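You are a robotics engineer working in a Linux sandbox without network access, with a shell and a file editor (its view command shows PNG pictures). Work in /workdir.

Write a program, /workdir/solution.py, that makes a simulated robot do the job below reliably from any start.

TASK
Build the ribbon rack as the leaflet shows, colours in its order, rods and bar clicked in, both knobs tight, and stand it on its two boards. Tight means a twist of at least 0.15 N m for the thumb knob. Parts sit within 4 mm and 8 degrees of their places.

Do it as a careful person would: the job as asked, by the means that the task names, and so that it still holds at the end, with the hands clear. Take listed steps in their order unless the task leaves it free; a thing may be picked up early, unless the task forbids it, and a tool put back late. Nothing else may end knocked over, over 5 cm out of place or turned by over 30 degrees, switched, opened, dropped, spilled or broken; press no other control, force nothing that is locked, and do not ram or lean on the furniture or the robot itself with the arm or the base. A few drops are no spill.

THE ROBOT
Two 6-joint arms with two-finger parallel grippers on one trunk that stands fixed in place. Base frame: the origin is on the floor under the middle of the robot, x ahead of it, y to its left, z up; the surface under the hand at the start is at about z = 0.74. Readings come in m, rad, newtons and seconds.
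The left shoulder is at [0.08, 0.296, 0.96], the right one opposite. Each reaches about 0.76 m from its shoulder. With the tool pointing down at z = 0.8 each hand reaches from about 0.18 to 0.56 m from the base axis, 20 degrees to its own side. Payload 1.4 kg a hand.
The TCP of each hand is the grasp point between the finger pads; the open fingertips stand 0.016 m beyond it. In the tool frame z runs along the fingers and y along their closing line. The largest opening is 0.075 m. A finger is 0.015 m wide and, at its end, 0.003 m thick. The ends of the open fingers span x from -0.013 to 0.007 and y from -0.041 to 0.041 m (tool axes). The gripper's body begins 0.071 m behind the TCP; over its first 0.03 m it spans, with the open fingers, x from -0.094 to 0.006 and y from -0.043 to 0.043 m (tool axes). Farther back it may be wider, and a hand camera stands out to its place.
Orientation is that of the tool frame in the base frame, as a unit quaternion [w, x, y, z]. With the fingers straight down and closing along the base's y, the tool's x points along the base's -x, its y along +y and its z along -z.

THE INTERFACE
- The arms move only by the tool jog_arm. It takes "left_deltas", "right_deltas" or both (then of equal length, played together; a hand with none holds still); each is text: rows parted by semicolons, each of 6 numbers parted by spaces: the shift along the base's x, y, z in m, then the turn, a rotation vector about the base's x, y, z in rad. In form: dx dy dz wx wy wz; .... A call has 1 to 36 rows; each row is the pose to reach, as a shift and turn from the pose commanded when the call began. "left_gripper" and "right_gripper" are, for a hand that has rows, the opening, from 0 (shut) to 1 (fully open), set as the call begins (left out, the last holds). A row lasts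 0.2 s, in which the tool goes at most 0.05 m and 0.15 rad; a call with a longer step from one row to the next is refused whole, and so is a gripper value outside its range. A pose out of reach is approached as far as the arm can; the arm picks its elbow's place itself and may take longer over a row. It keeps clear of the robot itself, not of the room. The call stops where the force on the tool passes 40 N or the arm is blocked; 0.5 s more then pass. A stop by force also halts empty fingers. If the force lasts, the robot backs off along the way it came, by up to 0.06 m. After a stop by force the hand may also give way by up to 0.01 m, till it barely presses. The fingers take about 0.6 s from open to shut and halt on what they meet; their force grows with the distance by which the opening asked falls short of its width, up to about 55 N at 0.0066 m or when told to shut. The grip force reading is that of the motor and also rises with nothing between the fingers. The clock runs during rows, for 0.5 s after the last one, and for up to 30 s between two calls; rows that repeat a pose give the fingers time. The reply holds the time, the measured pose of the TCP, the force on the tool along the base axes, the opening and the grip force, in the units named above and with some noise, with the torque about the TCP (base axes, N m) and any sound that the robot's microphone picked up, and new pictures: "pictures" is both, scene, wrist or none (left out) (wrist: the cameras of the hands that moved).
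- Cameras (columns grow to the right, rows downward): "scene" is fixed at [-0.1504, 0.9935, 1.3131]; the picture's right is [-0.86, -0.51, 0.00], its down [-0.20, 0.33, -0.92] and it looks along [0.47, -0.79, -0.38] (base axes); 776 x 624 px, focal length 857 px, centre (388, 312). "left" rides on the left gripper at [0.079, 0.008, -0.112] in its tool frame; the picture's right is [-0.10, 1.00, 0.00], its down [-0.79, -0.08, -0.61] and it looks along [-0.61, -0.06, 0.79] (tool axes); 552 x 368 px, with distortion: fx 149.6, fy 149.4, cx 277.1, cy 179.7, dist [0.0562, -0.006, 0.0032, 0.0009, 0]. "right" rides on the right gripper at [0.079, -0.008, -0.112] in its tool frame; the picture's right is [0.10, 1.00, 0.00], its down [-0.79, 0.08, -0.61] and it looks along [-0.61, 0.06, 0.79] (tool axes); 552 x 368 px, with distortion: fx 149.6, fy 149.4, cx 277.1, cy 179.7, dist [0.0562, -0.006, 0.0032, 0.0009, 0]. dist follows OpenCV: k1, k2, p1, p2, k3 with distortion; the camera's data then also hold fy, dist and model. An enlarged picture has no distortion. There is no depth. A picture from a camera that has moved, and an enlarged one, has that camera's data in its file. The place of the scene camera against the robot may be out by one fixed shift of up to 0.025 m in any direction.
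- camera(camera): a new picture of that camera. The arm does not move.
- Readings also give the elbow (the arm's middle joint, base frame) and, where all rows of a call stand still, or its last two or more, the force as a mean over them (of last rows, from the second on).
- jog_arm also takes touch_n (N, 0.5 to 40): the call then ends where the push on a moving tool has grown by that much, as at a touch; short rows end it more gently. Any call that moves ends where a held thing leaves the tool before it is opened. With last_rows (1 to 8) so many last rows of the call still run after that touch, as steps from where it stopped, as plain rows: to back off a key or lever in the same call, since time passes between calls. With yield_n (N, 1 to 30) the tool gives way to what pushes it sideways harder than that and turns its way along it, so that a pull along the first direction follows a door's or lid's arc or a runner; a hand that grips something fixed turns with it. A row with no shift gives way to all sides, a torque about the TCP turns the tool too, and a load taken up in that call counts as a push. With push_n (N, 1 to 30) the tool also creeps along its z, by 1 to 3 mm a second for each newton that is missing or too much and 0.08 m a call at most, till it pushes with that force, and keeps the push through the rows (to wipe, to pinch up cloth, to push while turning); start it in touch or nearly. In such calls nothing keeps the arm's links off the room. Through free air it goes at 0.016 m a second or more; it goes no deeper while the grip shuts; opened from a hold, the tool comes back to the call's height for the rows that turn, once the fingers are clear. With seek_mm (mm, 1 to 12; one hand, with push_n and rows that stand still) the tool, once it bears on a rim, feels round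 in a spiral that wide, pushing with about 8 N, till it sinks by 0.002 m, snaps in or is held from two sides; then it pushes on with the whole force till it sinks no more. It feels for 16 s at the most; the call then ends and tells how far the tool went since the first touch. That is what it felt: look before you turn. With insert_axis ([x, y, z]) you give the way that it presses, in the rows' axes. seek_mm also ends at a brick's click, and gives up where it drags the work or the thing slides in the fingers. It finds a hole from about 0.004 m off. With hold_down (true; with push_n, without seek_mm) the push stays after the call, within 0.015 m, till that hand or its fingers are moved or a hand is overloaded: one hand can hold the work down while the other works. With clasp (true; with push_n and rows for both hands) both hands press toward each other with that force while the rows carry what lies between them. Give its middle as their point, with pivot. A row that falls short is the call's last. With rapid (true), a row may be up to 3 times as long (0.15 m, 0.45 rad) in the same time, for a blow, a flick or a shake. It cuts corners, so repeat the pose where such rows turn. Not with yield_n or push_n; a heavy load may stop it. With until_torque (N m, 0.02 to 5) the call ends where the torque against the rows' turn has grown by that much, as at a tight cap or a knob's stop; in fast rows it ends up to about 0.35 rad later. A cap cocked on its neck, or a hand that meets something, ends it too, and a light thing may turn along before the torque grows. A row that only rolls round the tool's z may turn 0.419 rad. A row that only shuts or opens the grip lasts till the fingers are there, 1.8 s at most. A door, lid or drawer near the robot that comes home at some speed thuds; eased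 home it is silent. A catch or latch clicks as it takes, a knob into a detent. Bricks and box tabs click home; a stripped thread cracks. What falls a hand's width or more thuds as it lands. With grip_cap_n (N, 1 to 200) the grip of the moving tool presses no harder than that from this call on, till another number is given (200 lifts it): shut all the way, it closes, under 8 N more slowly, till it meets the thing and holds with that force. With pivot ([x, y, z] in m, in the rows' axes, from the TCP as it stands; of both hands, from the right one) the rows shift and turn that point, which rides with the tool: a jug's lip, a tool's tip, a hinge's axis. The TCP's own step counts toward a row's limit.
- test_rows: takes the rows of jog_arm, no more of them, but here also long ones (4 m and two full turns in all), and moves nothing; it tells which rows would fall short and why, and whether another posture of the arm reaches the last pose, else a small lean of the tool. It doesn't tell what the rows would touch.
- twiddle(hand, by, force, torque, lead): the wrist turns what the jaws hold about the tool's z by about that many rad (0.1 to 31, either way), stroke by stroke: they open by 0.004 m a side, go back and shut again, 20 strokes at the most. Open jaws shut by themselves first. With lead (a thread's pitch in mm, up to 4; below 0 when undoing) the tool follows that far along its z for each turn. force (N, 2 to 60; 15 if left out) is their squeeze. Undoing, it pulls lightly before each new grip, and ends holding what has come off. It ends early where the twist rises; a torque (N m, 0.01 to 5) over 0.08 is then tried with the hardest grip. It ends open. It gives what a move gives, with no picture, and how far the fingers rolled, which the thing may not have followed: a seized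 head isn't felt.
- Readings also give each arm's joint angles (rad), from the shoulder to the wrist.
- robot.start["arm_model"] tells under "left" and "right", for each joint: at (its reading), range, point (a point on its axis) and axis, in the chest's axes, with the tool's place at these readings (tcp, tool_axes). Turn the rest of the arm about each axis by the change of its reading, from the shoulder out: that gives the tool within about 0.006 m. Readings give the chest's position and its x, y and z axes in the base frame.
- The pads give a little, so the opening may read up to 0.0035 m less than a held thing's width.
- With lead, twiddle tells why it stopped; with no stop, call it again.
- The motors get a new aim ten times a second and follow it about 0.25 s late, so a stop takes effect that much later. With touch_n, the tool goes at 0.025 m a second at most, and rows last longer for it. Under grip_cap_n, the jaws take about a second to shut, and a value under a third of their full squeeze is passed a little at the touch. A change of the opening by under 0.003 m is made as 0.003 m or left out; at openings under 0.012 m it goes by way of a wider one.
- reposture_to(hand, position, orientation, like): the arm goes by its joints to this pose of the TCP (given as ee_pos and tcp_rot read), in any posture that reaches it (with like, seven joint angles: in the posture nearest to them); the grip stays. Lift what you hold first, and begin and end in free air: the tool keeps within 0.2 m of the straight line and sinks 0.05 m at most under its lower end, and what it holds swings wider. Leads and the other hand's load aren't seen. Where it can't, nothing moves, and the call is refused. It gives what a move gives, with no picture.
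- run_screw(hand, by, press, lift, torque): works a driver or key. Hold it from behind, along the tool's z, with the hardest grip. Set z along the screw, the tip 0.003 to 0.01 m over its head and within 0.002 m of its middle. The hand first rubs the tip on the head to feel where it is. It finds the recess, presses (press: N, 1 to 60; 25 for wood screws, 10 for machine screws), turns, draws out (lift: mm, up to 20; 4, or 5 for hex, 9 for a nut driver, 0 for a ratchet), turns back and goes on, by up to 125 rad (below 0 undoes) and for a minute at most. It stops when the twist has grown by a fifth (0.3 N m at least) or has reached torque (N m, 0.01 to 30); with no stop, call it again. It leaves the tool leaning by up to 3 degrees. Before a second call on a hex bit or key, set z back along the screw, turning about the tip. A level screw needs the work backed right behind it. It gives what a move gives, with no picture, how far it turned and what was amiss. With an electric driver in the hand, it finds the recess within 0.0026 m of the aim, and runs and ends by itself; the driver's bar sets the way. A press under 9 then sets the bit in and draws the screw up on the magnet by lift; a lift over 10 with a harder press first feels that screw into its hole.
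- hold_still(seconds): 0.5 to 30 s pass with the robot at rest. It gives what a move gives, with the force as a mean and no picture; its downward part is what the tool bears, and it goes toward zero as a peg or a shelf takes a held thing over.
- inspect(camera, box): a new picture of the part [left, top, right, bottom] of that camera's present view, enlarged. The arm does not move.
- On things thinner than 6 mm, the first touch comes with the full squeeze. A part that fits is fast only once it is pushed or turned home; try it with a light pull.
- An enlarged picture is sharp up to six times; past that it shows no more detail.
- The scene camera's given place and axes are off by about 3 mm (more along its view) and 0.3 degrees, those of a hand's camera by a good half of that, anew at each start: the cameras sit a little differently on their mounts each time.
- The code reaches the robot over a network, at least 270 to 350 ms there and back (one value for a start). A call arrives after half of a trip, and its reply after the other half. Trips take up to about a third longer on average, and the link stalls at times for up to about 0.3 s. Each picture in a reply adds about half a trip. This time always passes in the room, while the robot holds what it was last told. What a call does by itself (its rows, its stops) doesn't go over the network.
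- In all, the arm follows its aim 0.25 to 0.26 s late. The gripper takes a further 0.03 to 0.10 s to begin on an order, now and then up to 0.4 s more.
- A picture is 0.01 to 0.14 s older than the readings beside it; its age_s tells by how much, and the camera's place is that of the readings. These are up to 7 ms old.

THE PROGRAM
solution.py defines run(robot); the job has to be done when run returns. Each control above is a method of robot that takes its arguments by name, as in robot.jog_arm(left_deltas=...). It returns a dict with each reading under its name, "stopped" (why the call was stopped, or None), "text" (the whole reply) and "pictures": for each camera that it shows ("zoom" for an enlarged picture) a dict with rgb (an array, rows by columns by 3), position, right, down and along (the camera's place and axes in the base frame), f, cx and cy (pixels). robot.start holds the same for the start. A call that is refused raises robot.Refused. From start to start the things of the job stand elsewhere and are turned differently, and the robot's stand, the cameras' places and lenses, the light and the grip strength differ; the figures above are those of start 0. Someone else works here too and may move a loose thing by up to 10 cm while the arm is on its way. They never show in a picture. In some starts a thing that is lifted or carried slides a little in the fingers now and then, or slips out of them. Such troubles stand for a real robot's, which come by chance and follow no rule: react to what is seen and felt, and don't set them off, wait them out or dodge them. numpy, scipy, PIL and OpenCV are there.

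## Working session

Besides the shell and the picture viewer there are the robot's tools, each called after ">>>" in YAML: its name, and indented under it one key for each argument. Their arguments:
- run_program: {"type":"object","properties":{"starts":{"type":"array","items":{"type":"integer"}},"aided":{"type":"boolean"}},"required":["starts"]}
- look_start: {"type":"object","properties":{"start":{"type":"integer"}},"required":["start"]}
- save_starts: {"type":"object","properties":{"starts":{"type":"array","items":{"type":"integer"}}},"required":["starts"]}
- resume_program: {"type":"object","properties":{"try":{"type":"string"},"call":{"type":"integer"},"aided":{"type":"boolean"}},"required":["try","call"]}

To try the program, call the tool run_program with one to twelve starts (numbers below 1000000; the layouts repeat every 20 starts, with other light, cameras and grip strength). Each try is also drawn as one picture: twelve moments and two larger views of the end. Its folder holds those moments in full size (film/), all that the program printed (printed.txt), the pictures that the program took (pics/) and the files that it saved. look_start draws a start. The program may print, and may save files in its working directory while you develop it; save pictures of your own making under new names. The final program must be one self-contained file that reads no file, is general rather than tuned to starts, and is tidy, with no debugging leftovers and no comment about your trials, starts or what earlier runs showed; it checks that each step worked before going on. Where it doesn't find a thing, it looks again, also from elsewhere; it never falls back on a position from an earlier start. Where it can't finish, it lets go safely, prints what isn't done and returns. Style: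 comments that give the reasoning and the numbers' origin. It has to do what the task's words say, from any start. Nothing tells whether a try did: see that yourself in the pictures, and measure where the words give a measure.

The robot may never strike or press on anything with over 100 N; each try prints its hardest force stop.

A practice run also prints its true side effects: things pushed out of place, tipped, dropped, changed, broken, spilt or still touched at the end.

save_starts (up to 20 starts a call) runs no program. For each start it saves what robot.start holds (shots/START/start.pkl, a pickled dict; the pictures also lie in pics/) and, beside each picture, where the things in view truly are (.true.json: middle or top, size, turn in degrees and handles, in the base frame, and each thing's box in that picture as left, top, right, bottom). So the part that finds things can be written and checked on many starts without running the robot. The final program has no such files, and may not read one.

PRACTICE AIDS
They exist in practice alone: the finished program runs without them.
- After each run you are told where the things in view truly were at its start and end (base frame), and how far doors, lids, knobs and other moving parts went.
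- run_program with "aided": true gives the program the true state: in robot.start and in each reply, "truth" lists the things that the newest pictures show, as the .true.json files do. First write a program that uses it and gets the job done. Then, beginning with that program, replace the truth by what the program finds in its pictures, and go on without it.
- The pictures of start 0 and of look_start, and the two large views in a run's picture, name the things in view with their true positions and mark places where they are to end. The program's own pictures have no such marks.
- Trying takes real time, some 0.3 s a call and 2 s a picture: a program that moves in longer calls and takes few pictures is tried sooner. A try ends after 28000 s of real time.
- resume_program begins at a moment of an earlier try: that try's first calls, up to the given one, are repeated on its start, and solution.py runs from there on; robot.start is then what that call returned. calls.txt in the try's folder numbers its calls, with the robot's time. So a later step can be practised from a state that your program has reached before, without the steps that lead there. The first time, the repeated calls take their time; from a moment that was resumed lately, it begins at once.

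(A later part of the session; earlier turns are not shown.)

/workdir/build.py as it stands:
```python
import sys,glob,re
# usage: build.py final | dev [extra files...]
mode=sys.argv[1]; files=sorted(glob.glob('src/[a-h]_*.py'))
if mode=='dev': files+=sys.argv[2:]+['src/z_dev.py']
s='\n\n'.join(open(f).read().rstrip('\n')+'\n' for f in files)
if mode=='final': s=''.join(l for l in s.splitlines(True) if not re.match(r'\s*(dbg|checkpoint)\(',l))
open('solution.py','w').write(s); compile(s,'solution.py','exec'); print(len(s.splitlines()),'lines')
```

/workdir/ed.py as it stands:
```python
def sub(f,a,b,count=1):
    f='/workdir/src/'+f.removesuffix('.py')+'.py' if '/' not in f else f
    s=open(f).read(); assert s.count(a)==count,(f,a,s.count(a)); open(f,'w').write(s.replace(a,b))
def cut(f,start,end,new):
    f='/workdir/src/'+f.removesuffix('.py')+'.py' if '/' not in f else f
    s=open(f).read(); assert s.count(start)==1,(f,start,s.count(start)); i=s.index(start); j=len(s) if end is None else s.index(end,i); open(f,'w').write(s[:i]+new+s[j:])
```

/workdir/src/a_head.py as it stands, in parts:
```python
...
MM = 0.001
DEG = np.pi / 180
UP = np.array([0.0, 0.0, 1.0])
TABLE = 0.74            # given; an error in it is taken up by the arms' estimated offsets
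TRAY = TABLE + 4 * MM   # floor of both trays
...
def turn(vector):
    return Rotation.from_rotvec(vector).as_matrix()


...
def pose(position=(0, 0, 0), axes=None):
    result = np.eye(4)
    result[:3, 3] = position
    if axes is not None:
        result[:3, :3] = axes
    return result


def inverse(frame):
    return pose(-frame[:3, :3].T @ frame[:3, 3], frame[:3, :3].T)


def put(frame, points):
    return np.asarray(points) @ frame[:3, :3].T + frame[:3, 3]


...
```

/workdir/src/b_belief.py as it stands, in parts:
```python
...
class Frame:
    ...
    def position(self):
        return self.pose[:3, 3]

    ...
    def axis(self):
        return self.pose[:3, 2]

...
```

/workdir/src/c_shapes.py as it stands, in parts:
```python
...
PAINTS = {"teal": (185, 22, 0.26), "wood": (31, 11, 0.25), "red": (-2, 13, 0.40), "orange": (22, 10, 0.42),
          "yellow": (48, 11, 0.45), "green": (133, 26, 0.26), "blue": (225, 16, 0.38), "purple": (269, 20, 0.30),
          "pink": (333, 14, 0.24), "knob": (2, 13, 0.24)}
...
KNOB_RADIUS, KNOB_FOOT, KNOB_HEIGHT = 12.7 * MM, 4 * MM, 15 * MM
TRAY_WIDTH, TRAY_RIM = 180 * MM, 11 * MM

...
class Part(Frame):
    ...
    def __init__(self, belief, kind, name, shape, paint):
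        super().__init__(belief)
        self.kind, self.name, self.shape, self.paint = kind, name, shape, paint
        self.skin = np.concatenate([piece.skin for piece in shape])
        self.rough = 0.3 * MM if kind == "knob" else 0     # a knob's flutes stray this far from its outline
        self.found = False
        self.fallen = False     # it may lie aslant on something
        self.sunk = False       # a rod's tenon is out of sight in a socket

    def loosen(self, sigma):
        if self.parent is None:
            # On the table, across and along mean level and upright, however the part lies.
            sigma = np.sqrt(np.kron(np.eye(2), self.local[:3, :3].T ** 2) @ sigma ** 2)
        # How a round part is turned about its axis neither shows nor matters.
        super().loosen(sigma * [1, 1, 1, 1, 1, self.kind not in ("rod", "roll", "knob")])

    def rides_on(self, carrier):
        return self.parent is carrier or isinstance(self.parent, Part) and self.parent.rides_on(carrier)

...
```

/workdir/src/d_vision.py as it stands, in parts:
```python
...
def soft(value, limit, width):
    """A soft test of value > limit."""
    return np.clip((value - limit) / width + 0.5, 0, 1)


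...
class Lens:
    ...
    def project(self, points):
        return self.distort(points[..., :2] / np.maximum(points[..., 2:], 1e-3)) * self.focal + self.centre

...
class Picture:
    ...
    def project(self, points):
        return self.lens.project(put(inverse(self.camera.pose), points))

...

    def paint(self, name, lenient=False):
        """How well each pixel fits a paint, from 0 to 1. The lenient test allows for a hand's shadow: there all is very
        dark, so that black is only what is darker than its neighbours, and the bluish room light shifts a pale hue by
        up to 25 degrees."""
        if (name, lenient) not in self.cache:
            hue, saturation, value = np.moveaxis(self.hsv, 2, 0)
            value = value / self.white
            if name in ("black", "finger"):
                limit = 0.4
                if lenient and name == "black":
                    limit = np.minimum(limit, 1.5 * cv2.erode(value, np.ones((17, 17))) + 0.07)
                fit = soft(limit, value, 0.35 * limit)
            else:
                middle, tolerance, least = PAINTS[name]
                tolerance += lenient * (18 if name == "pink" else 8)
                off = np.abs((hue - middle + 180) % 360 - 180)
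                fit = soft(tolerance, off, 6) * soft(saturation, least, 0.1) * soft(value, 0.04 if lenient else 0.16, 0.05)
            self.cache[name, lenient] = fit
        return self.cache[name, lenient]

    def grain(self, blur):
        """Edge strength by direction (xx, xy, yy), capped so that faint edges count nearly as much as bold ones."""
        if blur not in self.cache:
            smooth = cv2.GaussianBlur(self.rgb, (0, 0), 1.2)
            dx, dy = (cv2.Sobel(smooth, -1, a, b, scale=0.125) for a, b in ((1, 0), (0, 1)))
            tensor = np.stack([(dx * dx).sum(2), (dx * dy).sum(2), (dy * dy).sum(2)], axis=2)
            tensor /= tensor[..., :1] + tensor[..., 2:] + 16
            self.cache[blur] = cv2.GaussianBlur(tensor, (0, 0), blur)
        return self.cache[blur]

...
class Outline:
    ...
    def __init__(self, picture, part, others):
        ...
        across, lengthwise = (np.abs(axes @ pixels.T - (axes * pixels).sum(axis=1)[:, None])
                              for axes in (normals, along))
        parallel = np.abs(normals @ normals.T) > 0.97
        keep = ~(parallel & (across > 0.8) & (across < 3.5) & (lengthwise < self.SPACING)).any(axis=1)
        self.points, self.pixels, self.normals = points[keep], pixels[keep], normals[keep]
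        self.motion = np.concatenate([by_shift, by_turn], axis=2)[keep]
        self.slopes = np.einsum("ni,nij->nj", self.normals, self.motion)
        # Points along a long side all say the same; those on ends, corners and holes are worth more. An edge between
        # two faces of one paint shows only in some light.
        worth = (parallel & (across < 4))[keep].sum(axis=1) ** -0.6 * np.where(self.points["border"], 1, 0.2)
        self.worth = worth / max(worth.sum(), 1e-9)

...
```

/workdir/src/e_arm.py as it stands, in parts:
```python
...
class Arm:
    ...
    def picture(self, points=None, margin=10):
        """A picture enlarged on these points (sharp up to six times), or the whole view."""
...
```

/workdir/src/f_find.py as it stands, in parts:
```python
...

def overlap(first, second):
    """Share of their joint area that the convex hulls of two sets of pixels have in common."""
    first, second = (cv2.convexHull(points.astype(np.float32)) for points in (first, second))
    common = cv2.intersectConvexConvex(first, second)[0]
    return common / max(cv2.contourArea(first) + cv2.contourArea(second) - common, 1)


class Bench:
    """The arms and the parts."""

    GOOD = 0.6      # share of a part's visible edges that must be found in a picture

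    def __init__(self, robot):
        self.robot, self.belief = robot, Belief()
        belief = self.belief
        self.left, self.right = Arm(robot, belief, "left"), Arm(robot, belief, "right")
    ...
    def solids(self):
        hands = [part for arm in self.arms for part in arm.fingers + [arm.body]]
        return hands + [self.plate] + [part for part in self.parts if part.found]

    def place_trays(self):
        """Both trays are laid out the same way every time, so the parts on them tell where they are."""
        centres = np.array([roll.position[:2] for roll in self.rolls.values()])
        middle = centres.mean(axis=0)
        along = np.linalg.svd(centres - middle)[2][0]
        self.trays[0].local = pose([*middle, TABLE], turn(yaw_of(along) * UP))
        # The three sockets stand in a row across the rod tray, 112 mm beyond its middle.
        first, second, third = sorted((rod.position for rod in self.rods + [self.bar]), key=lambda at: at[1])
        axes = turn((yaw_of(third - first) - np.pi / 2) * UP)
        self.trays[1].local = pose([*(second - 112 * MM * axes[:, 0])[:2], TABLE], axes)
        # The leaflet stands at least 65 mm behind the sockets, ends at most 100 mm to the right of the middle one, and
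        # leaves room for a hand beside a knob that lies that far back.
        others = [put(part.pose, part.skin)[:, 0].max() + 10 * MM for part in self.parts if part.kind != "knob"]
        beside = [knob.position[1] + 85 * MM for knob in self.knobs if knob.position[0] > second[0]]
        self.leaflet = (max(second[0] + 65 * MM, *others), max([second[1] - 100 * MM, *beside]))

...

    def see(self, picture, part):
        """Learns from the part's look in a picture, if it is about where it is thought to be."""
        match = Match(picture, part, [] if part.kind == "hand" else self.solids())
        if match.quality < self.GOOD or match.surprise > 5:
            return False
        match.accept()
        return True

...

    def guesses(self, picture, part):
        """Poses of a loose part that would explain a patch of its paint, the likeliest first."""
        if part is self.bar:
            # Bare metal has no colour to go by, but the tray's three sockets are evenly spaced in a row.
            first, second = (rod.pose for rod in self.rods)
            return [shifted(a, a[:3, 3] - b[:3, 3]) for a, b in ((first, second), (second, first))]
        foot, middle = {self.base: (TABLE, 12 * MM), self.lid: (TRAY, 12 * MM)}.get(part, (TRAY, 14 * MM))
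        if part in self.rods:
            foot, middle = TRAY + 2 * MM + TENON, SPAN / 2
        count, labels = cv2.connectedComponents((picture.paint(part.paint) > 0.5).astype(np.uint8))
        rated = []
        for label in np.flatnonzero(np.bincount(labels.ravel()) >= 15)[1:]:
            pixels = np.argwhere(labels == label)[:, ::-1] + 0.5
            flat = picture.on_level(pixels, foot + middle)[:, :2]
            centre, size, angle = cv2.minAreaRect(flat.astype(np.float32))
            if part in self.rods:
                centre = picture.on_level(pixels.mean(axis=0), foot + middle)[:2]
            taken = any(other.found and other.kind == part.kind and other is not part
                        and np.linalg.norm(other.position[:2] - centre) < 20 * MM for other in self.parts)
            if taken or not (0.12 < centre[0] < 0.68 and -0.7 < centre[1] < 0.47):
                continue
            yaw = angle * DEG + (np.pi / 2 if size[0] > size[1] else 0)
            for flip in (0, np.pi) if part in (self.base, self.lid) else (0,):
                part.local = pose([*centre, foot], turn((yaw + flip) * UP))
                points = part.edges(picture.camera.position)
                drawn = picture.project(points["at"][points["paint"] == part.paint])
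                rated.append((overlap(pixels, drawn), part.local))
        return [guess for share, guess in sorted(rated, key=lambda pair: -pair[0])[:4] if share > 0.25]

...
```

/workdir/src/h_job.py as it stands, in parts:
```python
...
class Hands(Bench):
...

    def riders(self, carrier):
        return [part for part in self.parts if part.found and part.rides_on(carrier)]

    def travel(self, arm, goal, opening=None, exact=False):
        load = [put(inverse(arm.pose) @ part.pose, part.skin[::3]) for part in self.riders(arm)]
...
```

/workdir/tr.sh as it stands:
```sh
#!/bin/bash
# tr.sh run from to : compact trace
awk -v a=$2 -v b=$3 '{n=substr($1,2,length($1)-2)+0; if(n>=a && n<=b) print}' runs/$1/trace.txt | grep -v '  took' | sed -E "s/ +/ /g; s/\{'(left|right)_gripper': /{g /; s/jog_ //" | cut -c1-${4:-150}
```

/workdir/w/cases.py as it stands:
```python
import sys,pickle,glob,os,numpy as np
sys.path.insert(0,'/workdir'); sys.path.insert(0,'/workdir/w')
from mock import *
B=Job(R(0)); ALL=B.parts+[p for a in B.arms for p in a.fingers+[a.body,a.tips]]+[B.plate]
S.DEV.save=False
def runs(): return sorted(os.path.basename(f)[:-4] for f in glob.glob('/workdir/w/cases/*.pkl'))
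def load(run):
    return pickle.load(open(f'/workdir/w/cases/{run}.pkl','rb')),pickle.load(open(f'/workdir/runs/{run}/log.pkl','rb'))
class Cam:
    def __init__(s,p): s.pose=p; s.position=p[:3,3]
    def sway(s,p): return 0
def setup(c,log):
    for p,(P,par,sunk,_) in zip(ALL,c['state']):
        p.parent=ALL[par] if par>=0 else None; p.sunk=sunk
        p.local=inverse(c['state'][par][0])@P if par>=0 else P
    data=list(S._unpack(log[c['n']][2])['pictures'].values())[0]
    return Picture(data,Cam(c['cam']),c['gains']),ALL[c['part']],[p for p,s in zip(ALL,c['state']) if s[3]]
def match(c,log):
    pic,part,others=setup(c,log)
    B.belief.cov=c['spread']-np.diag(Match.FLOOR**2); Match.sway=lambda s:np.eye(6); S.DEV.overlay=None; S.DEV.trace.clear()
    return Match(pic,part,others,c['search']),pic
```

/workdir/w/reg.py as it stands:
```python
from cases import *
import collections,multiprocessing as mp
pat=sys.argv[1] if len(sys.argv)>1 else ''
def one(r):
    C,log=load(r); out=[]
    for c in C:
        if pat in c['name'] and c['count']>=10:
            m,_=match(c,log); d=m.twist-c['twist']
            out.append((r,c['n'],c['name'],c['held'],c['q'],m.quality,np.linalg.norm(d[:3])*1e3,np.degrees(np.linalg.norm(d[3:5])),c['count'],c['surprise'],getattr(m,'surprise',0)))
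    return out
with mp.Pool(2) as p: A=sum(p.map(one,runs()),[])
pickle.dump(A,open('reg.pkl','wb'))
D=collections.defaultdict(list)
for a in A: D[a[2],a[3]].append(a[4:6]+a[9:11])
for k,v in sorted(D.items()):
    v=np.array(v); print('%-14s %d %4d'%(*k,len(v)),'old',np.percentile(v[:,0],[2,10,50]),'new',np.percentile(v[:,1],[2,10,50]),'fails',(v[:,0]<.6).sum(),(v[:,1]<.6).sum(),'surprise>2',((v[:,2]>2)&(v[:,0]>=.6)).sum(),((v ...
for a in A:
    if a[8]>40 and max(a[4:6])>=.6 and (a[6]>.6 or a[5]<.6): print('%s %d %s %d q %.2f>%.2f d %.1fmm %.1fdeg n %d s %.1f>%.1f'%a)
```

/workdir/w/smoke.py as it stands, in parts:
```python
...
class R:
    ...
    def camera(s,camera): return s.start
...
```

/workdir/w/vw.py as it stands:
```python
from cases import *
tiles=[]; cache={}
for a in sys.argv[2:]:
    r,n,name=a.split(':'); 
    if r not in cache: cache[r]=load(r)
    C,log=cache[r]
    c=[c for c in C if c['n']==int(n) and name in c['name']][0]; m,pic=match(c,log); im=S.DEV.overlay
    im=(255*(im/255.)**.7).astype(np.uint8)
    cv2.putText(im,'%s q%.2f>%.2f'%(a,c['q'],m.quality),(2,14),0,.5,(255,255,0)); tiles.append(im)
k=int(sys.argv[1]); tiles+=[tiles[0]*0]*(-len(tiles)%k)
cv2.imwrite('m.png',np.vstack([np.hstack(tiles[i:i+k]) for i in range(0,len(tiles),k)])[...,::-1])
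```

View /workdir/w/m.png

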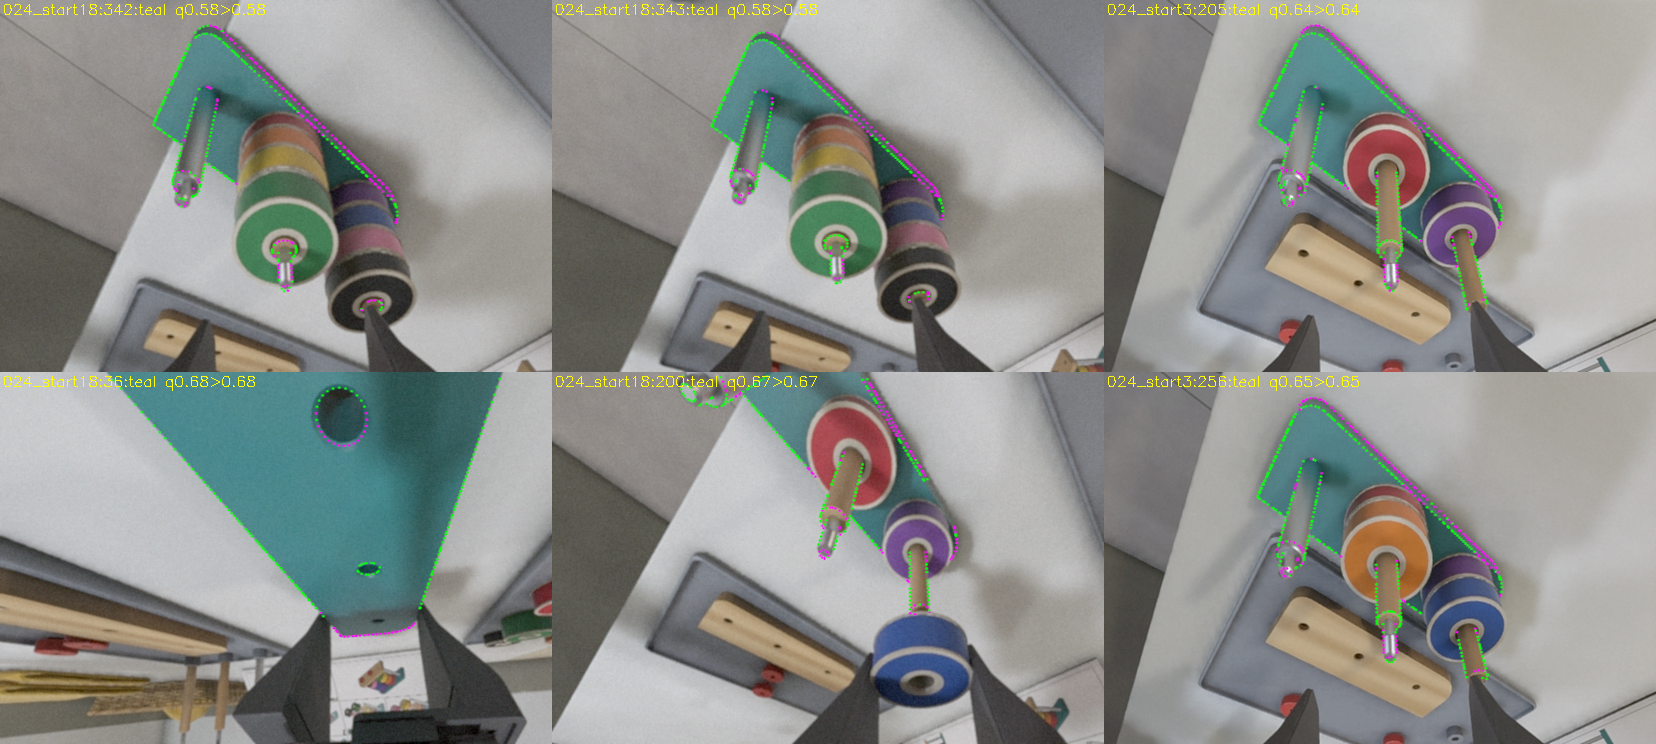

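```bash
cd /workdir && cp -r src src_024 && cat > w/e2.py <<'E'
import sys; sys.path.insert(0,'/workdir')
from ed import *
cut('d_vision','    def paint(self, name, lenient=False):','    def grain(','''    def paint(self, name, lenient=False):
        """How well each pixel fits a paint, from 0 to 1. The lenient test is for a part whose place is known. In a
        hand's shadow all is very dark, so that black is only what is darker than its neighbours, and the bluish room
        light shifts a pale hue by up to 25 degrees; the glossy teal looks half as strong at a grazing angle."""
        if (name, lenient) not in self.cache:
            hue, saturation, value = np.moveaxis(self.hsv, 2, 0)
            value = value / self.white
            if name in ("black", "finger"):
                limit = 0.4
                if lenient and name == "black":
                    limit = np.minimum(limit, 1.5 * cv2.erode(value, np.ones((17, 17))) + 0.07)
                fit = soft(limit, value, 0.35 * limit)
            else:
                (middle, tolerance, least), darkest = PAINTS[name], 0.16
                if lenient:
                    tolerance += 18 if name == "pink" else 8
                    least, darkest = least / 2 if name == "teal" else least, 0.04
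                off = np.abs((hue - middle + 180) % 360 - 180)
                fit = soft(tolerance, off, 6) * soft(saturation, least, 0.1) * soft(value, darkest, 0.05)
            self.cache[name, lenient] = fit
        return self.cache[name, lenient]

''')
sub('d_vision','''        # two faces of one paint shows only in some light.
        worth = (parallel & (across < 4))[keep].sum(axis=1) ** -0.6 * np.where(self.points["border"], 1, 0.2)
''','''        # two faces of one paint shows only in some light, and bare metal mirrors what is round it.
        worth = (parallel & (across < 4))[keep].sum(axis=1) ** -0.6
        worth *= np.where(self.points["border"], 1, 0.2) * np.where(self.points["paint"] == "metal", 0.5, 1)
''')
E
python w/e2.py; python build.py dev; cd w; python reg.py | cut -c1-170 | head -70
```

```text
1867 lines
black roll     0   67 old [0.48 0.72 0.93] new [0.37 0.61 0.92] fails 3 7 surprise>2 7 6
black roll     1   54 old [0.58 0.6  0.89] new [0.76 0.82 0.91] fails 4 0 surprise>2 5 0
blue roll      0   68 old [0.66 0.85 0.93] new [0.66 0.85 0.93] fails 1 1 surprise>2 1 1
blue roll      1   45 old [0.73 0.82 0.93] new [0.78 0.83 0.93] fails 0 0 surprise>2 1 1
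closing board  0  140 old [0.26 0.52 0.93] new [0.26 0.52 0.93] fails 17 17 surprise>2 2 2
closing board  1   43 old [0.84 0.85 0.93] new [0.83 0.85 0.93] fails 0 0 surprise>2 2 2
fingertips     1   13 old [0.94 0.99 1.  ] new [0.94 0.99 1.  ] fails 0 0 surprise>2 0 0
green roll     0   74 old [0.   0.67 0.92] new [0.   0.67 0.92] fails 7 7 surprise>2 6 6
green roll     1   53 old [0.31 0.37 0.86] new [0.84 0.86 0.91] fails 12 0 surprise>2 1 1
guide bar      0  102 old [0.24 0.67 0.83] new [0.24 0.67 0.83] fails 6 6 surprise>2 24 24
guide bar      1   45 old [0.53 0.79 0.9 ] new [0.53 0.79 0.9 ] fails 2 2 surprise>2 2 2
knob           0  228 old [0.55 0.66 0.86] new [0.55 0.66 0.86] fails 13 12 surprise>2 50 52
knob           1   51 old [0.72 0.92 0.98] new [0.72 0.94 0.99] fails 0 0 surprise>2 4 5
orange roll    0   60 old [0.89 0.91 0.94] new [0.89 0.91 0.94] fails 0 0 surprise>2 3 3
orange roll    1   44 old [0.77 0.81 0.91] new [0.77 0.81 0.91] fails 0 0 surprise>2 1 1
pink roll      0   68 old [0.74 0.91 0.94] new [0.74 0.91 0.94] fails 0 0 surprise>2 1 1
pink roll      1   44 old [0.78 0.8  0.93] new [0.78 0.8  0.93] fails 0 0 surprise>2 7 8
purple roll    0   69 old [0.66 0.79 0.92] new [0.66 0.79 0.92] fails 1 1 surprise>2 1 1
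purple roll    1   44 old [0.7  0.73 0.89] new [0.76 0.77 0.92] fails 0 0 surprise>2 2 3
rack           0   42 old [0.66 0.72 0.81] new [0.69 0.76 0.84] fails 0 0 surprise>2 6 6
rack           1   12 old [0.73 0.77 0.81] new [0.75 0.79 0.84] fails 0 0 surprise>2 0 0
red roll       0   50 old [0.02 0.91 0.93] new [0.02 0.91 0.93] fails 3 3 surprise>2 2 2
red roll       1   47 old [0.79 0.81 0.93] new [0.79 0.81 0.93] fails 0 0 surprise>2 0 0
rod            0  568 old [0.59 0.69 0.85] new [0.56 0.69 0.86] fails 15 16 surprise>2 105 100
rod            1   91 old [0.78 0.82 0.9 ] new [0.78 0.82 0.9 ] fails 0 0 surprise>2 3 3
teal board     0 1302 old [0.53 0.68 0.82] new [0.65 0.74 0.85] fails 44 23 surprise>2 66 65
teal board     1   29 old [0.62 0.66 0.85] new [0.71 0.72 0.91] fails 0 0 surprise>2 0 0
yellow roll    0   78 old [0.   0.84 0.93] new [0.   0.84 0.93] fails 6 6 surprise>2 5 5
yellow roll    1   44 old [0.79 0.87 0.93] new [0.79 0.87 0.93] fails 0 0 surprise>2 0 0
018_start0 21 knob 0 q 0.81>1.00 d 1.5mm 0.1deg n 63 s 0.5>0.3
018_start0 22 knob 0 q 0.83>1.00 d 0.7mm 0.1deg n 74 s 0.7>0.6
018_start0 82 rod 0 q 0.63>0.88 d 2.2mm 0.1deg n 173 s 2.1>0.9
018_start0 88 rod 1 q 0.88>0.90 d 1.4mm 1.1deg n 98 s 0.3>1.8
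018_start0 166 rod 0 q 0.68>0.88 d 1.1mm 0.1deg n 174 s 0.7>1.0
018_start0 169 rod 1 q 0.80>0.83 d 0.7mm 0.2deg n 113 s 0.4>0.7
018_start0 171 rod 1 q 0.90>0.89 d 1.9mm 0.7deg n 115 s 0.9>0.7
018_start0 387 teal board 0 q 0.65>0.70 d 2.1mm 0.5deg n 122 s 0.9>3.0
018_start0 426 teal board 0 q 0.91>0.91 d 0.7mm 0.2deg n 45 s 0.9>0.4
018_start4 21 knob 0 q 0.84>0.99 d 0.9mm 0.2deg n 80 s 0.8>0.5
018_start4 77 rod 0 q 0.65>0.85 d 1.9mm 0.1deg n 171 s 2.5>1.3
018_start4 81 rod 1 q 0.81>0.79 d 0.6mm 0.7deg n 111 s 1.2>1.2
018_start4 89 rod 0 q 0.87>0.92 d 0.7mm 0.6deg n 67 s 3.9>4.4
018_start4 112 rod 1 q 0.90>0.93 d 1.3mm 0.7deg n 108 s 1.1>0.8
018_start6 22 knob 0 q 0.76>0.96 d 1.3mm 0.2deg n 76 s 0.5>0.5
018_start6 23 knob 0 q 0.74>0.98 d 2.1mm 0.2deg n 106 s 1.2>0.4
018_start6 83 rod 1 q 0.88>0.89 d 1.0mm 0.1deg n 108 s 0.6>0.6
018_start6 85 rod 1 q 0.92>0.91 d 2.0mm 0.6deg n 111 s 0.6>0.9
018_start6 110 rod 0 q 0.69>0.87 d 0.6mm 0.1deg n 173 s 0.9>0.7
018_start6 113 rod 1 q 0.83>0.84 d 1.2mm 0.5deg n 108 s 0.9>1.0
018_start6 115 rod 1 q 0.88>0.89 d 1.7mm 1.0deg n 109 s 0.6>1.2
018_start6 298 teal board 0 q 0.74>0.70 d 1.2mm 0.2deg n 240 s 0.5>1.6
018_start6 309 black roll 1 q 0.61>0.93 d 1.8mm 1.1deg n 236 s 2.4>0.0
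018_start6 322 black roll 1 q 0.60>0.93 d 2.0mm 1.1deg n 234 s 1.2>1.5
018_start6 335 black roll 1 q 0.61>0.92 d 2.0mm 1.1deg n 235 s 1.1>1.7
018_start6 359 teal board 0 q 0.81>0.80 d 0.7mm 0.1deg n 134 s 2.2>2.7
023_start18 2 fingertips 1 q 1.00>1.00 d 3.2mm 0.2deg n 50 s 1.3>0.8
023_start18 74 rod 0 q 0.80>0.84 d 0.8mm 0.0deg n 174 s 2.5>2.0
023_start18 78 rod 1 q 0.77>0.79 d 1.0mm 0.1deg n 106 s 0.9>1.4
023_start18 80 rod 1 q 0.83>0.90 d 1.7mm 0.8deg n 108 s 0.9>0.8
023_start18 88 rod 0 q 0.76>0.77 d 1.4mm 1.1deg n 54 s 4.2>4.1
023_start18 114 rod 1 q 0.85>0.89 d 1.7mm 0.8deg n 99 s 1.8>1.2
023_start18 284 teal board 0 q 0.61>0.68 d 0.6mm 0.1deg n 420 s 1.7>1.3
023_start18 337 teal board 0 q 0.61>0.75 d 0.8mm 0.5deg n 364 s 1.2>0.5
023_start18 354 teal board 0 q 0.53>0.62 d 0.7mm 0.5deg n 374 s 0.9>0.6
023_start18 355 teal board 0 q 0.58>0.68 d 0.9mm 0.2deg n 333 s 0.8>0.5
023_start2 6 teal board 0 q 0.74>0.80 d 1.6mm 0.2deg n 255 s 1.5>1.3
023_start2 82 rod 0 q 0.68>0.88 d 2.2mm 0.1deg n 173 s 2.4>1.0
023_start2 86 rod 1 q 0.82>0.85 d 0.9mm 0.4deg n 101 s 0.9>1.3
023_start2 120 rod 1 q 0.87>0.95 d 1.3mm 1.2deg n 110 s 1.6>0.7
023_start2 350 teal board 0 q 0.60>0.75 d 2.4mm 1.5deg n 315 s 2.0>0.5
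```

```bash
cd /workdir/w; python - <<'E'
import pickle
A=pickle.load(open('reg.pkl','rb'))
for a in A:
    if a[0]>='023' and ((a[5]>=.6 and a[10]>4) or (.3<a[5]<.6 and a[2] not in('closing board','teal board') or .45<a[5]<.6)): print('%s %d %s %d q %.2f>%.2f d %.1fmm %.1fdeg n %d s %.1f>%.1f'%a)
E
```

```text
023_start18 59 guide bar 0 q 0.96>0.96 d 0.0mm 0.0deg n 37 s 4.7>4.7
023_start18 83 rod 0 q 0.74>0.72 d 0.1mm 0.1deg n 64 s 5.4>5.3
023_start18 88 rod 0 q 0.76>0.77 d 1.4mm 1.1deg n 54 s 4.2>4.1
023_start18 371 rod 0 q 0.59>0.58 d 0.2mm 0.0deg n 35 s 1.2>0.5
023_start18 374 rod 0 q 0.56>0.46 d 0.0mm 0.0deg n 26 s 0.2>0.3
023_start2 7 red roll 0 q 0.96>0.96 d 0.0mm 0.0deg n 149 s 4.7>4.7
023_start2 91 rod 0 q 0.85>0.90 d 0.2mm 0.2deg n 56 s 5.4>5.4
023_start2 97 rod 0 q 0.84>0.89 d 0.2mm 0.6deg n 57 s 3.2>5.0
023_start2 186 rod 0 q 0.95>0.95 d 0.0mm 0.0deg n 63 s 4.0>4.0
023_start2 509 knob 0 q 0.56>0.56 d 0.0mm 0.0deg n 36 s 2.5>2.5
023_start5 84 rod 0 q 0.81>0.80 d 0.1mm 0.2deg n 63 s 5.7>4.5
023_start5 180 rod 0 q 0.71>0.71 d 0.0mm 0.0deg n 63 s 4.2>4.2
023_start5 241 rod 0 q 0.54>0.54 d 0.0mm 0.0deg n 61 s 2.5>2.4
023_start5 317 black roll 0 q 0.93>0.50 d 0.0mm 0.0deg n 11 s 0.1>0.1
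023_start5 321 black roll 0 q 0.76>0.32 d 0.0mm 0.0deg n 10 s 0.1>0.0
023_start9 59 guide bar 0 q 0.88>0.88 d 0.0mm 0.0deg n 55 s 5.0>5.0
023_start9 319 black roll 0 q 0.92>0.89 d 0.2mm 0.2deg n 49 s 4.8>5.1
023_start9 413 knob 0 q 0.61>0.61 d 0.0mm 0.0deg n 45 s 5.1>5.1
023_start9 417 knob 0 q 0.66>0.66 d 0.0mm 0.0deg n 43 s 6.3>6.3
023_start9 535 teal board 0 q 0.95>0.96 d 0.0mm 0.0deg n 596 s 4.8>4.8
023_start9 537 knob 0 q 0.70>0.70 d 0.0mm 0.0deg n 44 s 4.0>4.0
023_start9 540 knob 0 q 0.56>0.56 d 0.0mm 0.0deg n 43 s 2.6>2.6
024_start1 14 black roll 0 q 0.34>0.34 d 0.0mm 0.0deg n 79 s 0.3>0.3
024_start1 45 guide bar 0 q 0.52>0.52 d 0.0mm 0.0deg n 182 s 2.7>2.7
024_start1 48 guide bar 0 q 0.33>0.33 d 0.0mm 0.0deg n 189 s 1.6>1.6
024_start18 53 guide bar 1 q 0.51>0.51 d 0.0mm 0.0deg n 104 s 1.5>1.5
024_start18 54 guide bar 1 q 0.53>0.53 d 0.0mm 0.0deg n 111 s 1.5>1.5
024_start18 87 rod 0 q 0.71>0.77 d 0.2mm 0.5deg n 55 s 3.8>4.3
024_start18 359 rod 0 q 0.62>0.49 d 0.0mm 0.0deg n 33 s 1.3>1.4
024_start18 363 rod 0 q 0.54>0.39 d 0.0mm 0.0deg n 29 s 2.0>2.0
024_start18 385 knob 0 q 0.59>0.59 d 0.0mm 0.0deg n 43 s 2.1>2.1
024_start18 391 knob 0 q 0.57>0.57 d 0.0mm 0.0deg n 41 s 3.4>3.4
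024_start18 471 knob 0 q 0.75>0.75 d 0.0mm 0.0deg n 151 s 4.2>4.2
024_start18 488 knob 0 q 0.99>0.99 d 0.0mm 0.0deg n 146 s 5.0>5.0
024_start18 502 knob 0 q 0.67>0.67 d 0.0mm 0.0deg n 45 s 4.7>4.7
024_start3 172 purple roll 0 q 0.48>0.48 d 0.0mm 0.0deg n 21 s 0.5>0.5
024_start3 196 rod 0 q 0.93>0.93 d 0.0mm 0.0deg n 59 s 4.2>4.2
024_start3 327 black roll 0 q 0.43>0.43 d 0.0mm 0.0deg n 11 s 0.3>0.3
024_start3 354 green roll 0 q 0.58>0.58 d 0.0mm 0.0deg n 12 s 1.4>1.4
024_start3 400 teal board 0 q 0.83>0.86 d 0.0mm 0.0deg n 400 s 5.3>5.4
024_start3 435 knob 0 q 0.64>0.64 d 0.0mm 0.0deg n 45 s 4.6>4.6
024_start3 555 knob 0 q 0.53>0.53 d 0.0mm 0.0deg n 44 s 6.2>6.2
024_start3 561 knob 0 q 0.54>0.54 d 0.0mm 0.0deg n 37 s 3.6>3.6
024_start3 564 knob 0 q 0.55>0.55 d 0.0mm 0.0deg n 35 s 3.4>3.4
024_start3 567 knob 0 q 0.56>0.56 d 0.0mm 0.0deg n 35 s 3.1>3.1
024_start3 573 knob 0 q 0.57>0.51 d 0.2mm 0.2deg n 37 s 1.6>1.5
024_start5 381 rod 0 q 0.84>0.54 d 0.2mm 0.0deg n 36 s 0.7>1.4
024_start5 407 knob 0 q 0.56>0.56 d 0.0mm 0.0deg n 42 s 3.4>3.4
024_start5 410 knob 0 q 0.50>0.50 d 0.0mm 0.0deg n 44 s 5.0>5.0
024_start7 90 rod 0 q 0.72>0.70 d 0.1mm 0.1deg n 67 s 4.8>4.7
024_start7 186 rod 0 q 0.55>0.55 d 0.0mm 0.0deg n 61 s 1.7>1.7
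024_start7 266 rod 0 q 0.59>0.59 d 0.0mm 0.0deg n 35 s 0.3>0.3
024_start7 326 black roll 0 q 0.58>0.58 d 0.0mm 0.0deg n 11 s 2.1>2.1
024_start7 369 closing board 1 q 0.92>0.92 d 0.0mm 0.0deg n 305 s 5.9>5.9
024_start7 374 closing board 0 q 0.54>0.54 d 0.0mm 0.0deg n 229 s 1.3>1.3
024_start7 374 rod 0 q 0.55>0.49 d 0.2mm 0.1deg n 34 s 2.0>2.9
024_start7 374 rod 0 q 0.62>0.53 d 0.0mm 0.0deg n 35 s 0.9>0.9
024_start7 378 closing board 0 q 0.59>0.59 d 0.0mm 0.0deg n 231 s 1.6>1.6
024_start7 403 knob 0 q 0.89>0.89 d 0.0mm 0.0deg n 43 s 5.6>5.6
024_start7 407 knob 0 q 0.72>0.72 d 0.0mm 0.0deg n 42 s 4.2>4.2
024_start7 522 knob 0 q 0.55>0.55 d 0.0mm 0.0deg n 33 s 1.7>1.7
```

```bash
cd /workdir/w; python vw.py 3 024_start18:53:guide 024_start18:54:guide 024_start7:374:closing 024_start7:378:closing 024_start3:555:knob 024_start5:410:knob 023_start2:91:rod 024_start18:363:rod 023_start9:59:guide; cd ..; ./tr.sh 024_start18 48 62; ./tr.sh 024_start7 366 380
```

```text
[48] ~ r 16r [ -0.2 -0.4 -70.9] 0.1° {'touch_n': 6} -> [ 523.8 -186.2 824.7] F [ 0. 0. -0.] w 27.0 t104 
[49] match guide bar q 0.67 n 184 s 1.9 mm [-0.2 1.7 -0.8] deg [ 0.3 0.4 -0.1] f 496
[50] ~ r 14r [-0.2 1.8 -1.6] 0.4° {'touch_n': 6} -> [ 523.7 -184.8 823.6] F [-0. -0. 1.] w 27.0 t108 
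[51] ~ r 1r [0. 0. 0.] 0.0° {g 0.0} -> [ 523.7 -184.8 823.5] F [0. 0. 0.] w 9.6 t110 
[52] ~ r 7r [ 0.1 -0.2 25.4] 0.1° -> [ 522.4 -185.1 842. ] F [ 0. -0. -1.] w 9.6 t112 
[53] match guide bar q 0.51 n 104 s 1.5 mm [ 0.3 -0.5 1.3] deg [-0.3 -1.3 0. ] f 465
[54] match guide bar q 0.53 n 111 s 1.5 mm [-5.6 0.7 5.1] deg [-0.5 -2. 0.1] f 422
[54] MISHAP the guide bar lies oddly in the fingers
[55] ~ r 36r [-270.6 175.7 -0.3] 120.2° -> [253.5 -8.9 845.5] F [ 0. -0. -1.] w 9.6 t122 
[56] match guide bar q 0.88 n 101 s 3.6 mm [-1. 4.8 0.9] deg [-0.1 -0.1 -0.1] f 465
[57] ~ l 22r [ 34.7 -171.1 -62.9] 92.0° {g 1.0} -> [323. 270.6 908.1] F [0. 0. 1.] w 74.9 t128 
[58] match teal board q 0.93 n 352 s 1.6 mm [-2.2 0.1 0. ] deg [ 0.1 -0.2 -0.3] f 902
[59] match teal board q 0.91 n 496 s 1.1 mm [-1.2 2.2 0.9] deg [ 0.1 -0.1 -0.2] f 376
[60] match guide bar q 0.79 n 56 s 3.4 mm [ 0.9 -1.4 1.2] deg [0.5 0.6 0.2] f 566
[60] match teal board q 0.90 n 220 s 0.6 mm [-0.1 -0. 0. ] deg [ 0. -0. -0.] f 566
[61] ~ r 14r [ -2.7 -1.8 -10.9] 0.9° {'touch_n': 4} -> [250.2 -11.5 835.1] F [ 1. 1. -1.] w 9.6 t134 
[62] ~ r 14r [0.4 0.4 0.4] 0.1° {'touch_n': 4} -> [250.7 -11.6 836.2] F [-0. 0. -1.] w 9.6 t137 
[366] ~ r 7r [ 0.3 -0.6 25. ] 0.1° -> [ 326.8 -147.1 793.5] F [-0. 0. -1.] w 57.3 t892 
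[367] match closing board q 0.95 n 311 s 0.2 mm [-0.2 0.1 0.1] deg [-0.1 0. 0.1] f 294
[368] ~ r 25r [-10.6 157.4 118.8] 4.5° -> [317.5 10.5 913.3] F [ 1. 0. -1.] w 57.0 t899 
[369] match closing board q 0.92 n 305 s 5.9 mm [-0.2 -0.1 -4.9] deg [-0.2 -0.9 0.3] f 294
[370] match closing board q 0.88 n 287 s 1.1 mm [-0.1 -0.1 -5.3] deg [-0.2 -0.9 0.3] f 276
[371] ~ l 23r [ 44.2 -179.9 -60.4] 91.9° {g 1.0} -> [328.8 267.8 910.4] F [0. 0. 0.] w 74.5 t906 
[372] match teal board q 0.85 n 407 s 1.2 mm [-1.8 0.2 0.1] deg [-0.1 -0. -0.2] f 800
[373] match teal board q 1.00 n 18 s 1.5 mm [1.3 1.2 0.6] deg [ 0. -0.2 -0.1] f 322
[374] match closing board q 0.54 n 229 s 1.3 mm [-0. 0.4 0.1] deg [ 0.4 -0.1 0.1] f 662
[374] match teal board q 0.75 n 170 s 1.3 mm [ 0. -0.2 0.1] deg [0. 0. 0.] f 662
[374] match guide bar q 0.78 n 82 s 1.0 mm [ 0. -0. 0.2] deg [0.1 0.1 0. ] f 662
[374] match rod q 0.55 n 34 s 2.0 mm [-0.1 -0. -0.3] deg [-0.1 -0.1 0. ] f 662
[374] match rod q 0.62 n 35 s 0.9 mm [-0. -0. -0.2] deg [-0. 0. 0.] f 662
[375] ~ r 14r [ 1.8 1.6 -4. ] 0.7° {'touch_n': 4} -> [318.9 11.7 909.6] F [ 0. -0. -1.] w 57.0 t911 
[376] ~ r 14r [0.5 0.3 0.4] 0.2° {'touch_n': 4} -> [319.9 12.1 909. ] F [ 0. -1. -0.] w 57.0 t915 
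[377] match closing board q 0.87 n 296 s 0.4 mm [ 0. -0. -0.1] deg [-0. -0. -0.] f 281
[377] match teal board q 1.00 n 19 s 0.7 mm [0.1 0.4 0.2] deg [ 0. -0.1 0.1] f 281
[377] match guide bar unseen 0
[377] match rod unseen 0
[377] match rod unseen 0
[378] match closing board q 0.59 n 231 s 1.6 mm [-0.2 0.5 0.1] deg [ 0.3 -0.2 0.1] f 662
[378] match teal board q 0.78 n 173 s 0.7 mm [0.1 0.1 0.1] deg [ 0. -0. 0.] f 662
[378] match guide bar q 0.85 n 89 s 0.7 mm [ 0.1 0. -0. ] deg [ 0.1 -0. -0. ] f 662
[378] match rod q 0.67 n 30 s 1.1 mm [-0.1 0. -0.1] deg [-0. -0.1 0. ] f 662
[378] match rod q 0.71 n 27 s 1.7 mm [-0. 0. -0.2] deg [-0.1 0. 0. ] f 662
[379] match closing board q 0.87 n 292 s 0.1 mm [-0. -0. -0.] deg [-0. -0. -0.] f 283
[379] match teal board q 1.00 n 17 s 0.5 mm [-0.1 0. 0.1] deg [-0. -0. -0.] f 283
[379] match guide bar unseen 0
[379] match rod unseen 0
[379] match rod unseen 0
[380] ~ r 14r [-0.3 0.5 1.1] 0.2° {'touch_n': 4} -> [320.1 12.4 910.7] F [ 1. -0. -1.] w 57.0 t921 
```

View /workdir/w/m.png

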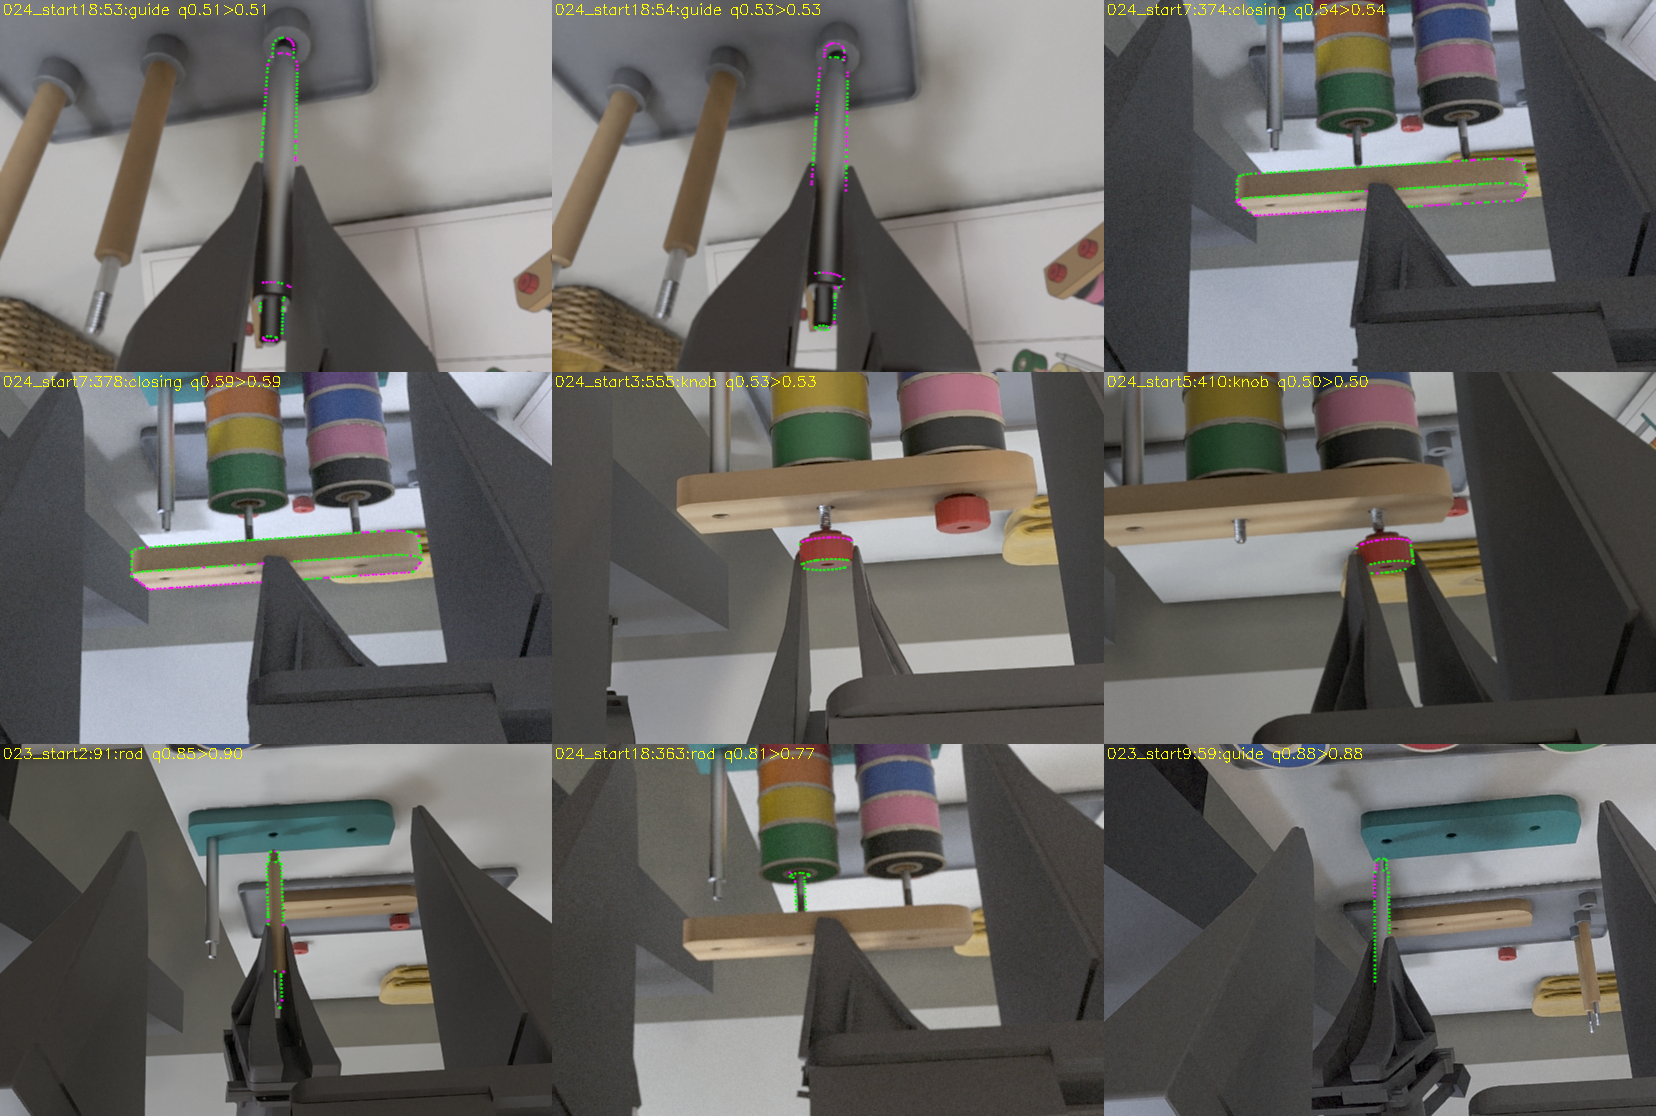

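```bash
cd /workdir && cat > w/e2.py <<'E'
import sys; sys.path.insert(0,'/workdir')
from ed import *
cut('f_find','def overlap(first, second):','class Bench:','''def hull(pixels):
    return cv2.convexHull(pixels.astype(np.float32))


def centroid(outline):
    moments = cv2.moments(outline)
    return np.array([moments["m10"], moments["m01"]]) / max(moments["m00"], 1e-6)


def overlap(first, second):
    """Share of their joint area that two convex outlines have in common."""
    common = cv2.intersectConvexConvex(first, second)[0]
    return common / max(cv2.contourArea(first) + cv2.contourArea(second) - common, 1)


def rests(part, on_side, step):
    """Poses of a part on a floor at the origin, `step` degrees apart. An upright rod stands in a socket."""
    yaws = [pose(axes=turn(angle * DEG * UP)) for angle in range(0, 360, step)]
    if on_side:
        return [yaw @ pose(part.skin[:, 0].max() * UP, turn([0, np.pi / 2, 0])) for yaw in yaws]
    return [pose(SOCKET * (part.kind == "rod") * UP)] if part.round else yaws


''')
sub('c_shapes','TRAY_WIDTH, TRAY_RIM = 180 * MM, 11 * MM','TRAY_WIDTH, TRAY_RIM, SOCKET = 180 * MM, 11 * MM, 14 * MM')
sub('c_shapes','''        self.found = False
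        self.fallen = False     # it may lie aslant on something
''','''        self.round = kind in ("rod", "roll", "knob")
        self.found = False
        self.fallen = False     # it may lie on its side, or aslant on something
''')
sub('c_shapes','''self.kind not in ("rod", "roll", "knob")])
''','''not self.round])

    @property
    def on_side(self):
        return abs(self.axis[2]) < 0.7
''')
sub('f_find','''    def place_trays(self):''','''    def riders(self, carrier):
        return [part for part in self.parts if part.found and part.rides_on(carrier)]

    def place_trays(self):''')
sub('h_job','''    def riders(self, carrier):
        return [part for part in self.parts if part.found and part.rides_on(carrier)]

''','')
cut('f_find','        # The leaflet stands at least 65 mm behind','    def see(','''        for tray in self.trays:
            tray.found = True
        # The leaflet stands at least 65 mm behind the sockets, and ends at most 100 mm to the right of the middle one.
        self.leaflet = (second[0] + 65 * MM, second[1] - 100 * MM)
        for part in self.parts:
            self.place_leaflet(part)

    def place_leaflet(self, part):
        """The leaflet is not where a part lies: it is behind it or, if that is far back on the right, beside it."""
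        (foot, end), back = self.leaflet, put(part.pose, part.skin)[:, 0].max() + 10 * MM
        if part.kind != "rod" and back > foot - 42 * MM and part.position[1] < end + 40 * MM:
            self.leaflet = (foot, max(end, part.position[1] + 85 * MM))
        else:
            self.leaflet = (max(foot, back), end)

    def floor(self, point):
        """Height of the table, or of a tray's floor, at a point."""
        spots = [put(inverse(tray.pose), [*point[:2], TRAY]) for tray in self.trays]
        inside = any((tray.shape[0].planes @ [*spot, 1]).max() < 0 for tray, spot in zip(self.trays, spots))
        return TRAY if inside else TABLE

''')
cut('f_find','    def guesses(self, picture, part):',None,'''    def patches(self, picture, paints):
        """Outlines of the patches of these paints that belong to nothing known."""
        mask = (np.max([picture.paint(paint) for paint in paints], axis=0) > 0.5).astype(np.uint8)
        for known in self.solids():
            if known.paint in paints or {known.paint, *paints} == {"red", "knob"}:
                points = put(inverse(picture.camera.pose) @ known.pose, known.skin)
                if known.parent is not self.sought and points[:, 2].min() > 0:
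                    cv2.fillConvexPoly(mask, hull(picture.lens.project(points)).astype(np.int32), 0)
        count, labels = cv2.connectedComponents(mask)
        return [hull(np.argwhere(labels == label)[:, ::-1] + 0.5)
                for label in np.flatnonzero(np.bincount(labels.ravel()) >= 15)[1:]]
''')
E
echo draft
```

```text
draft
```

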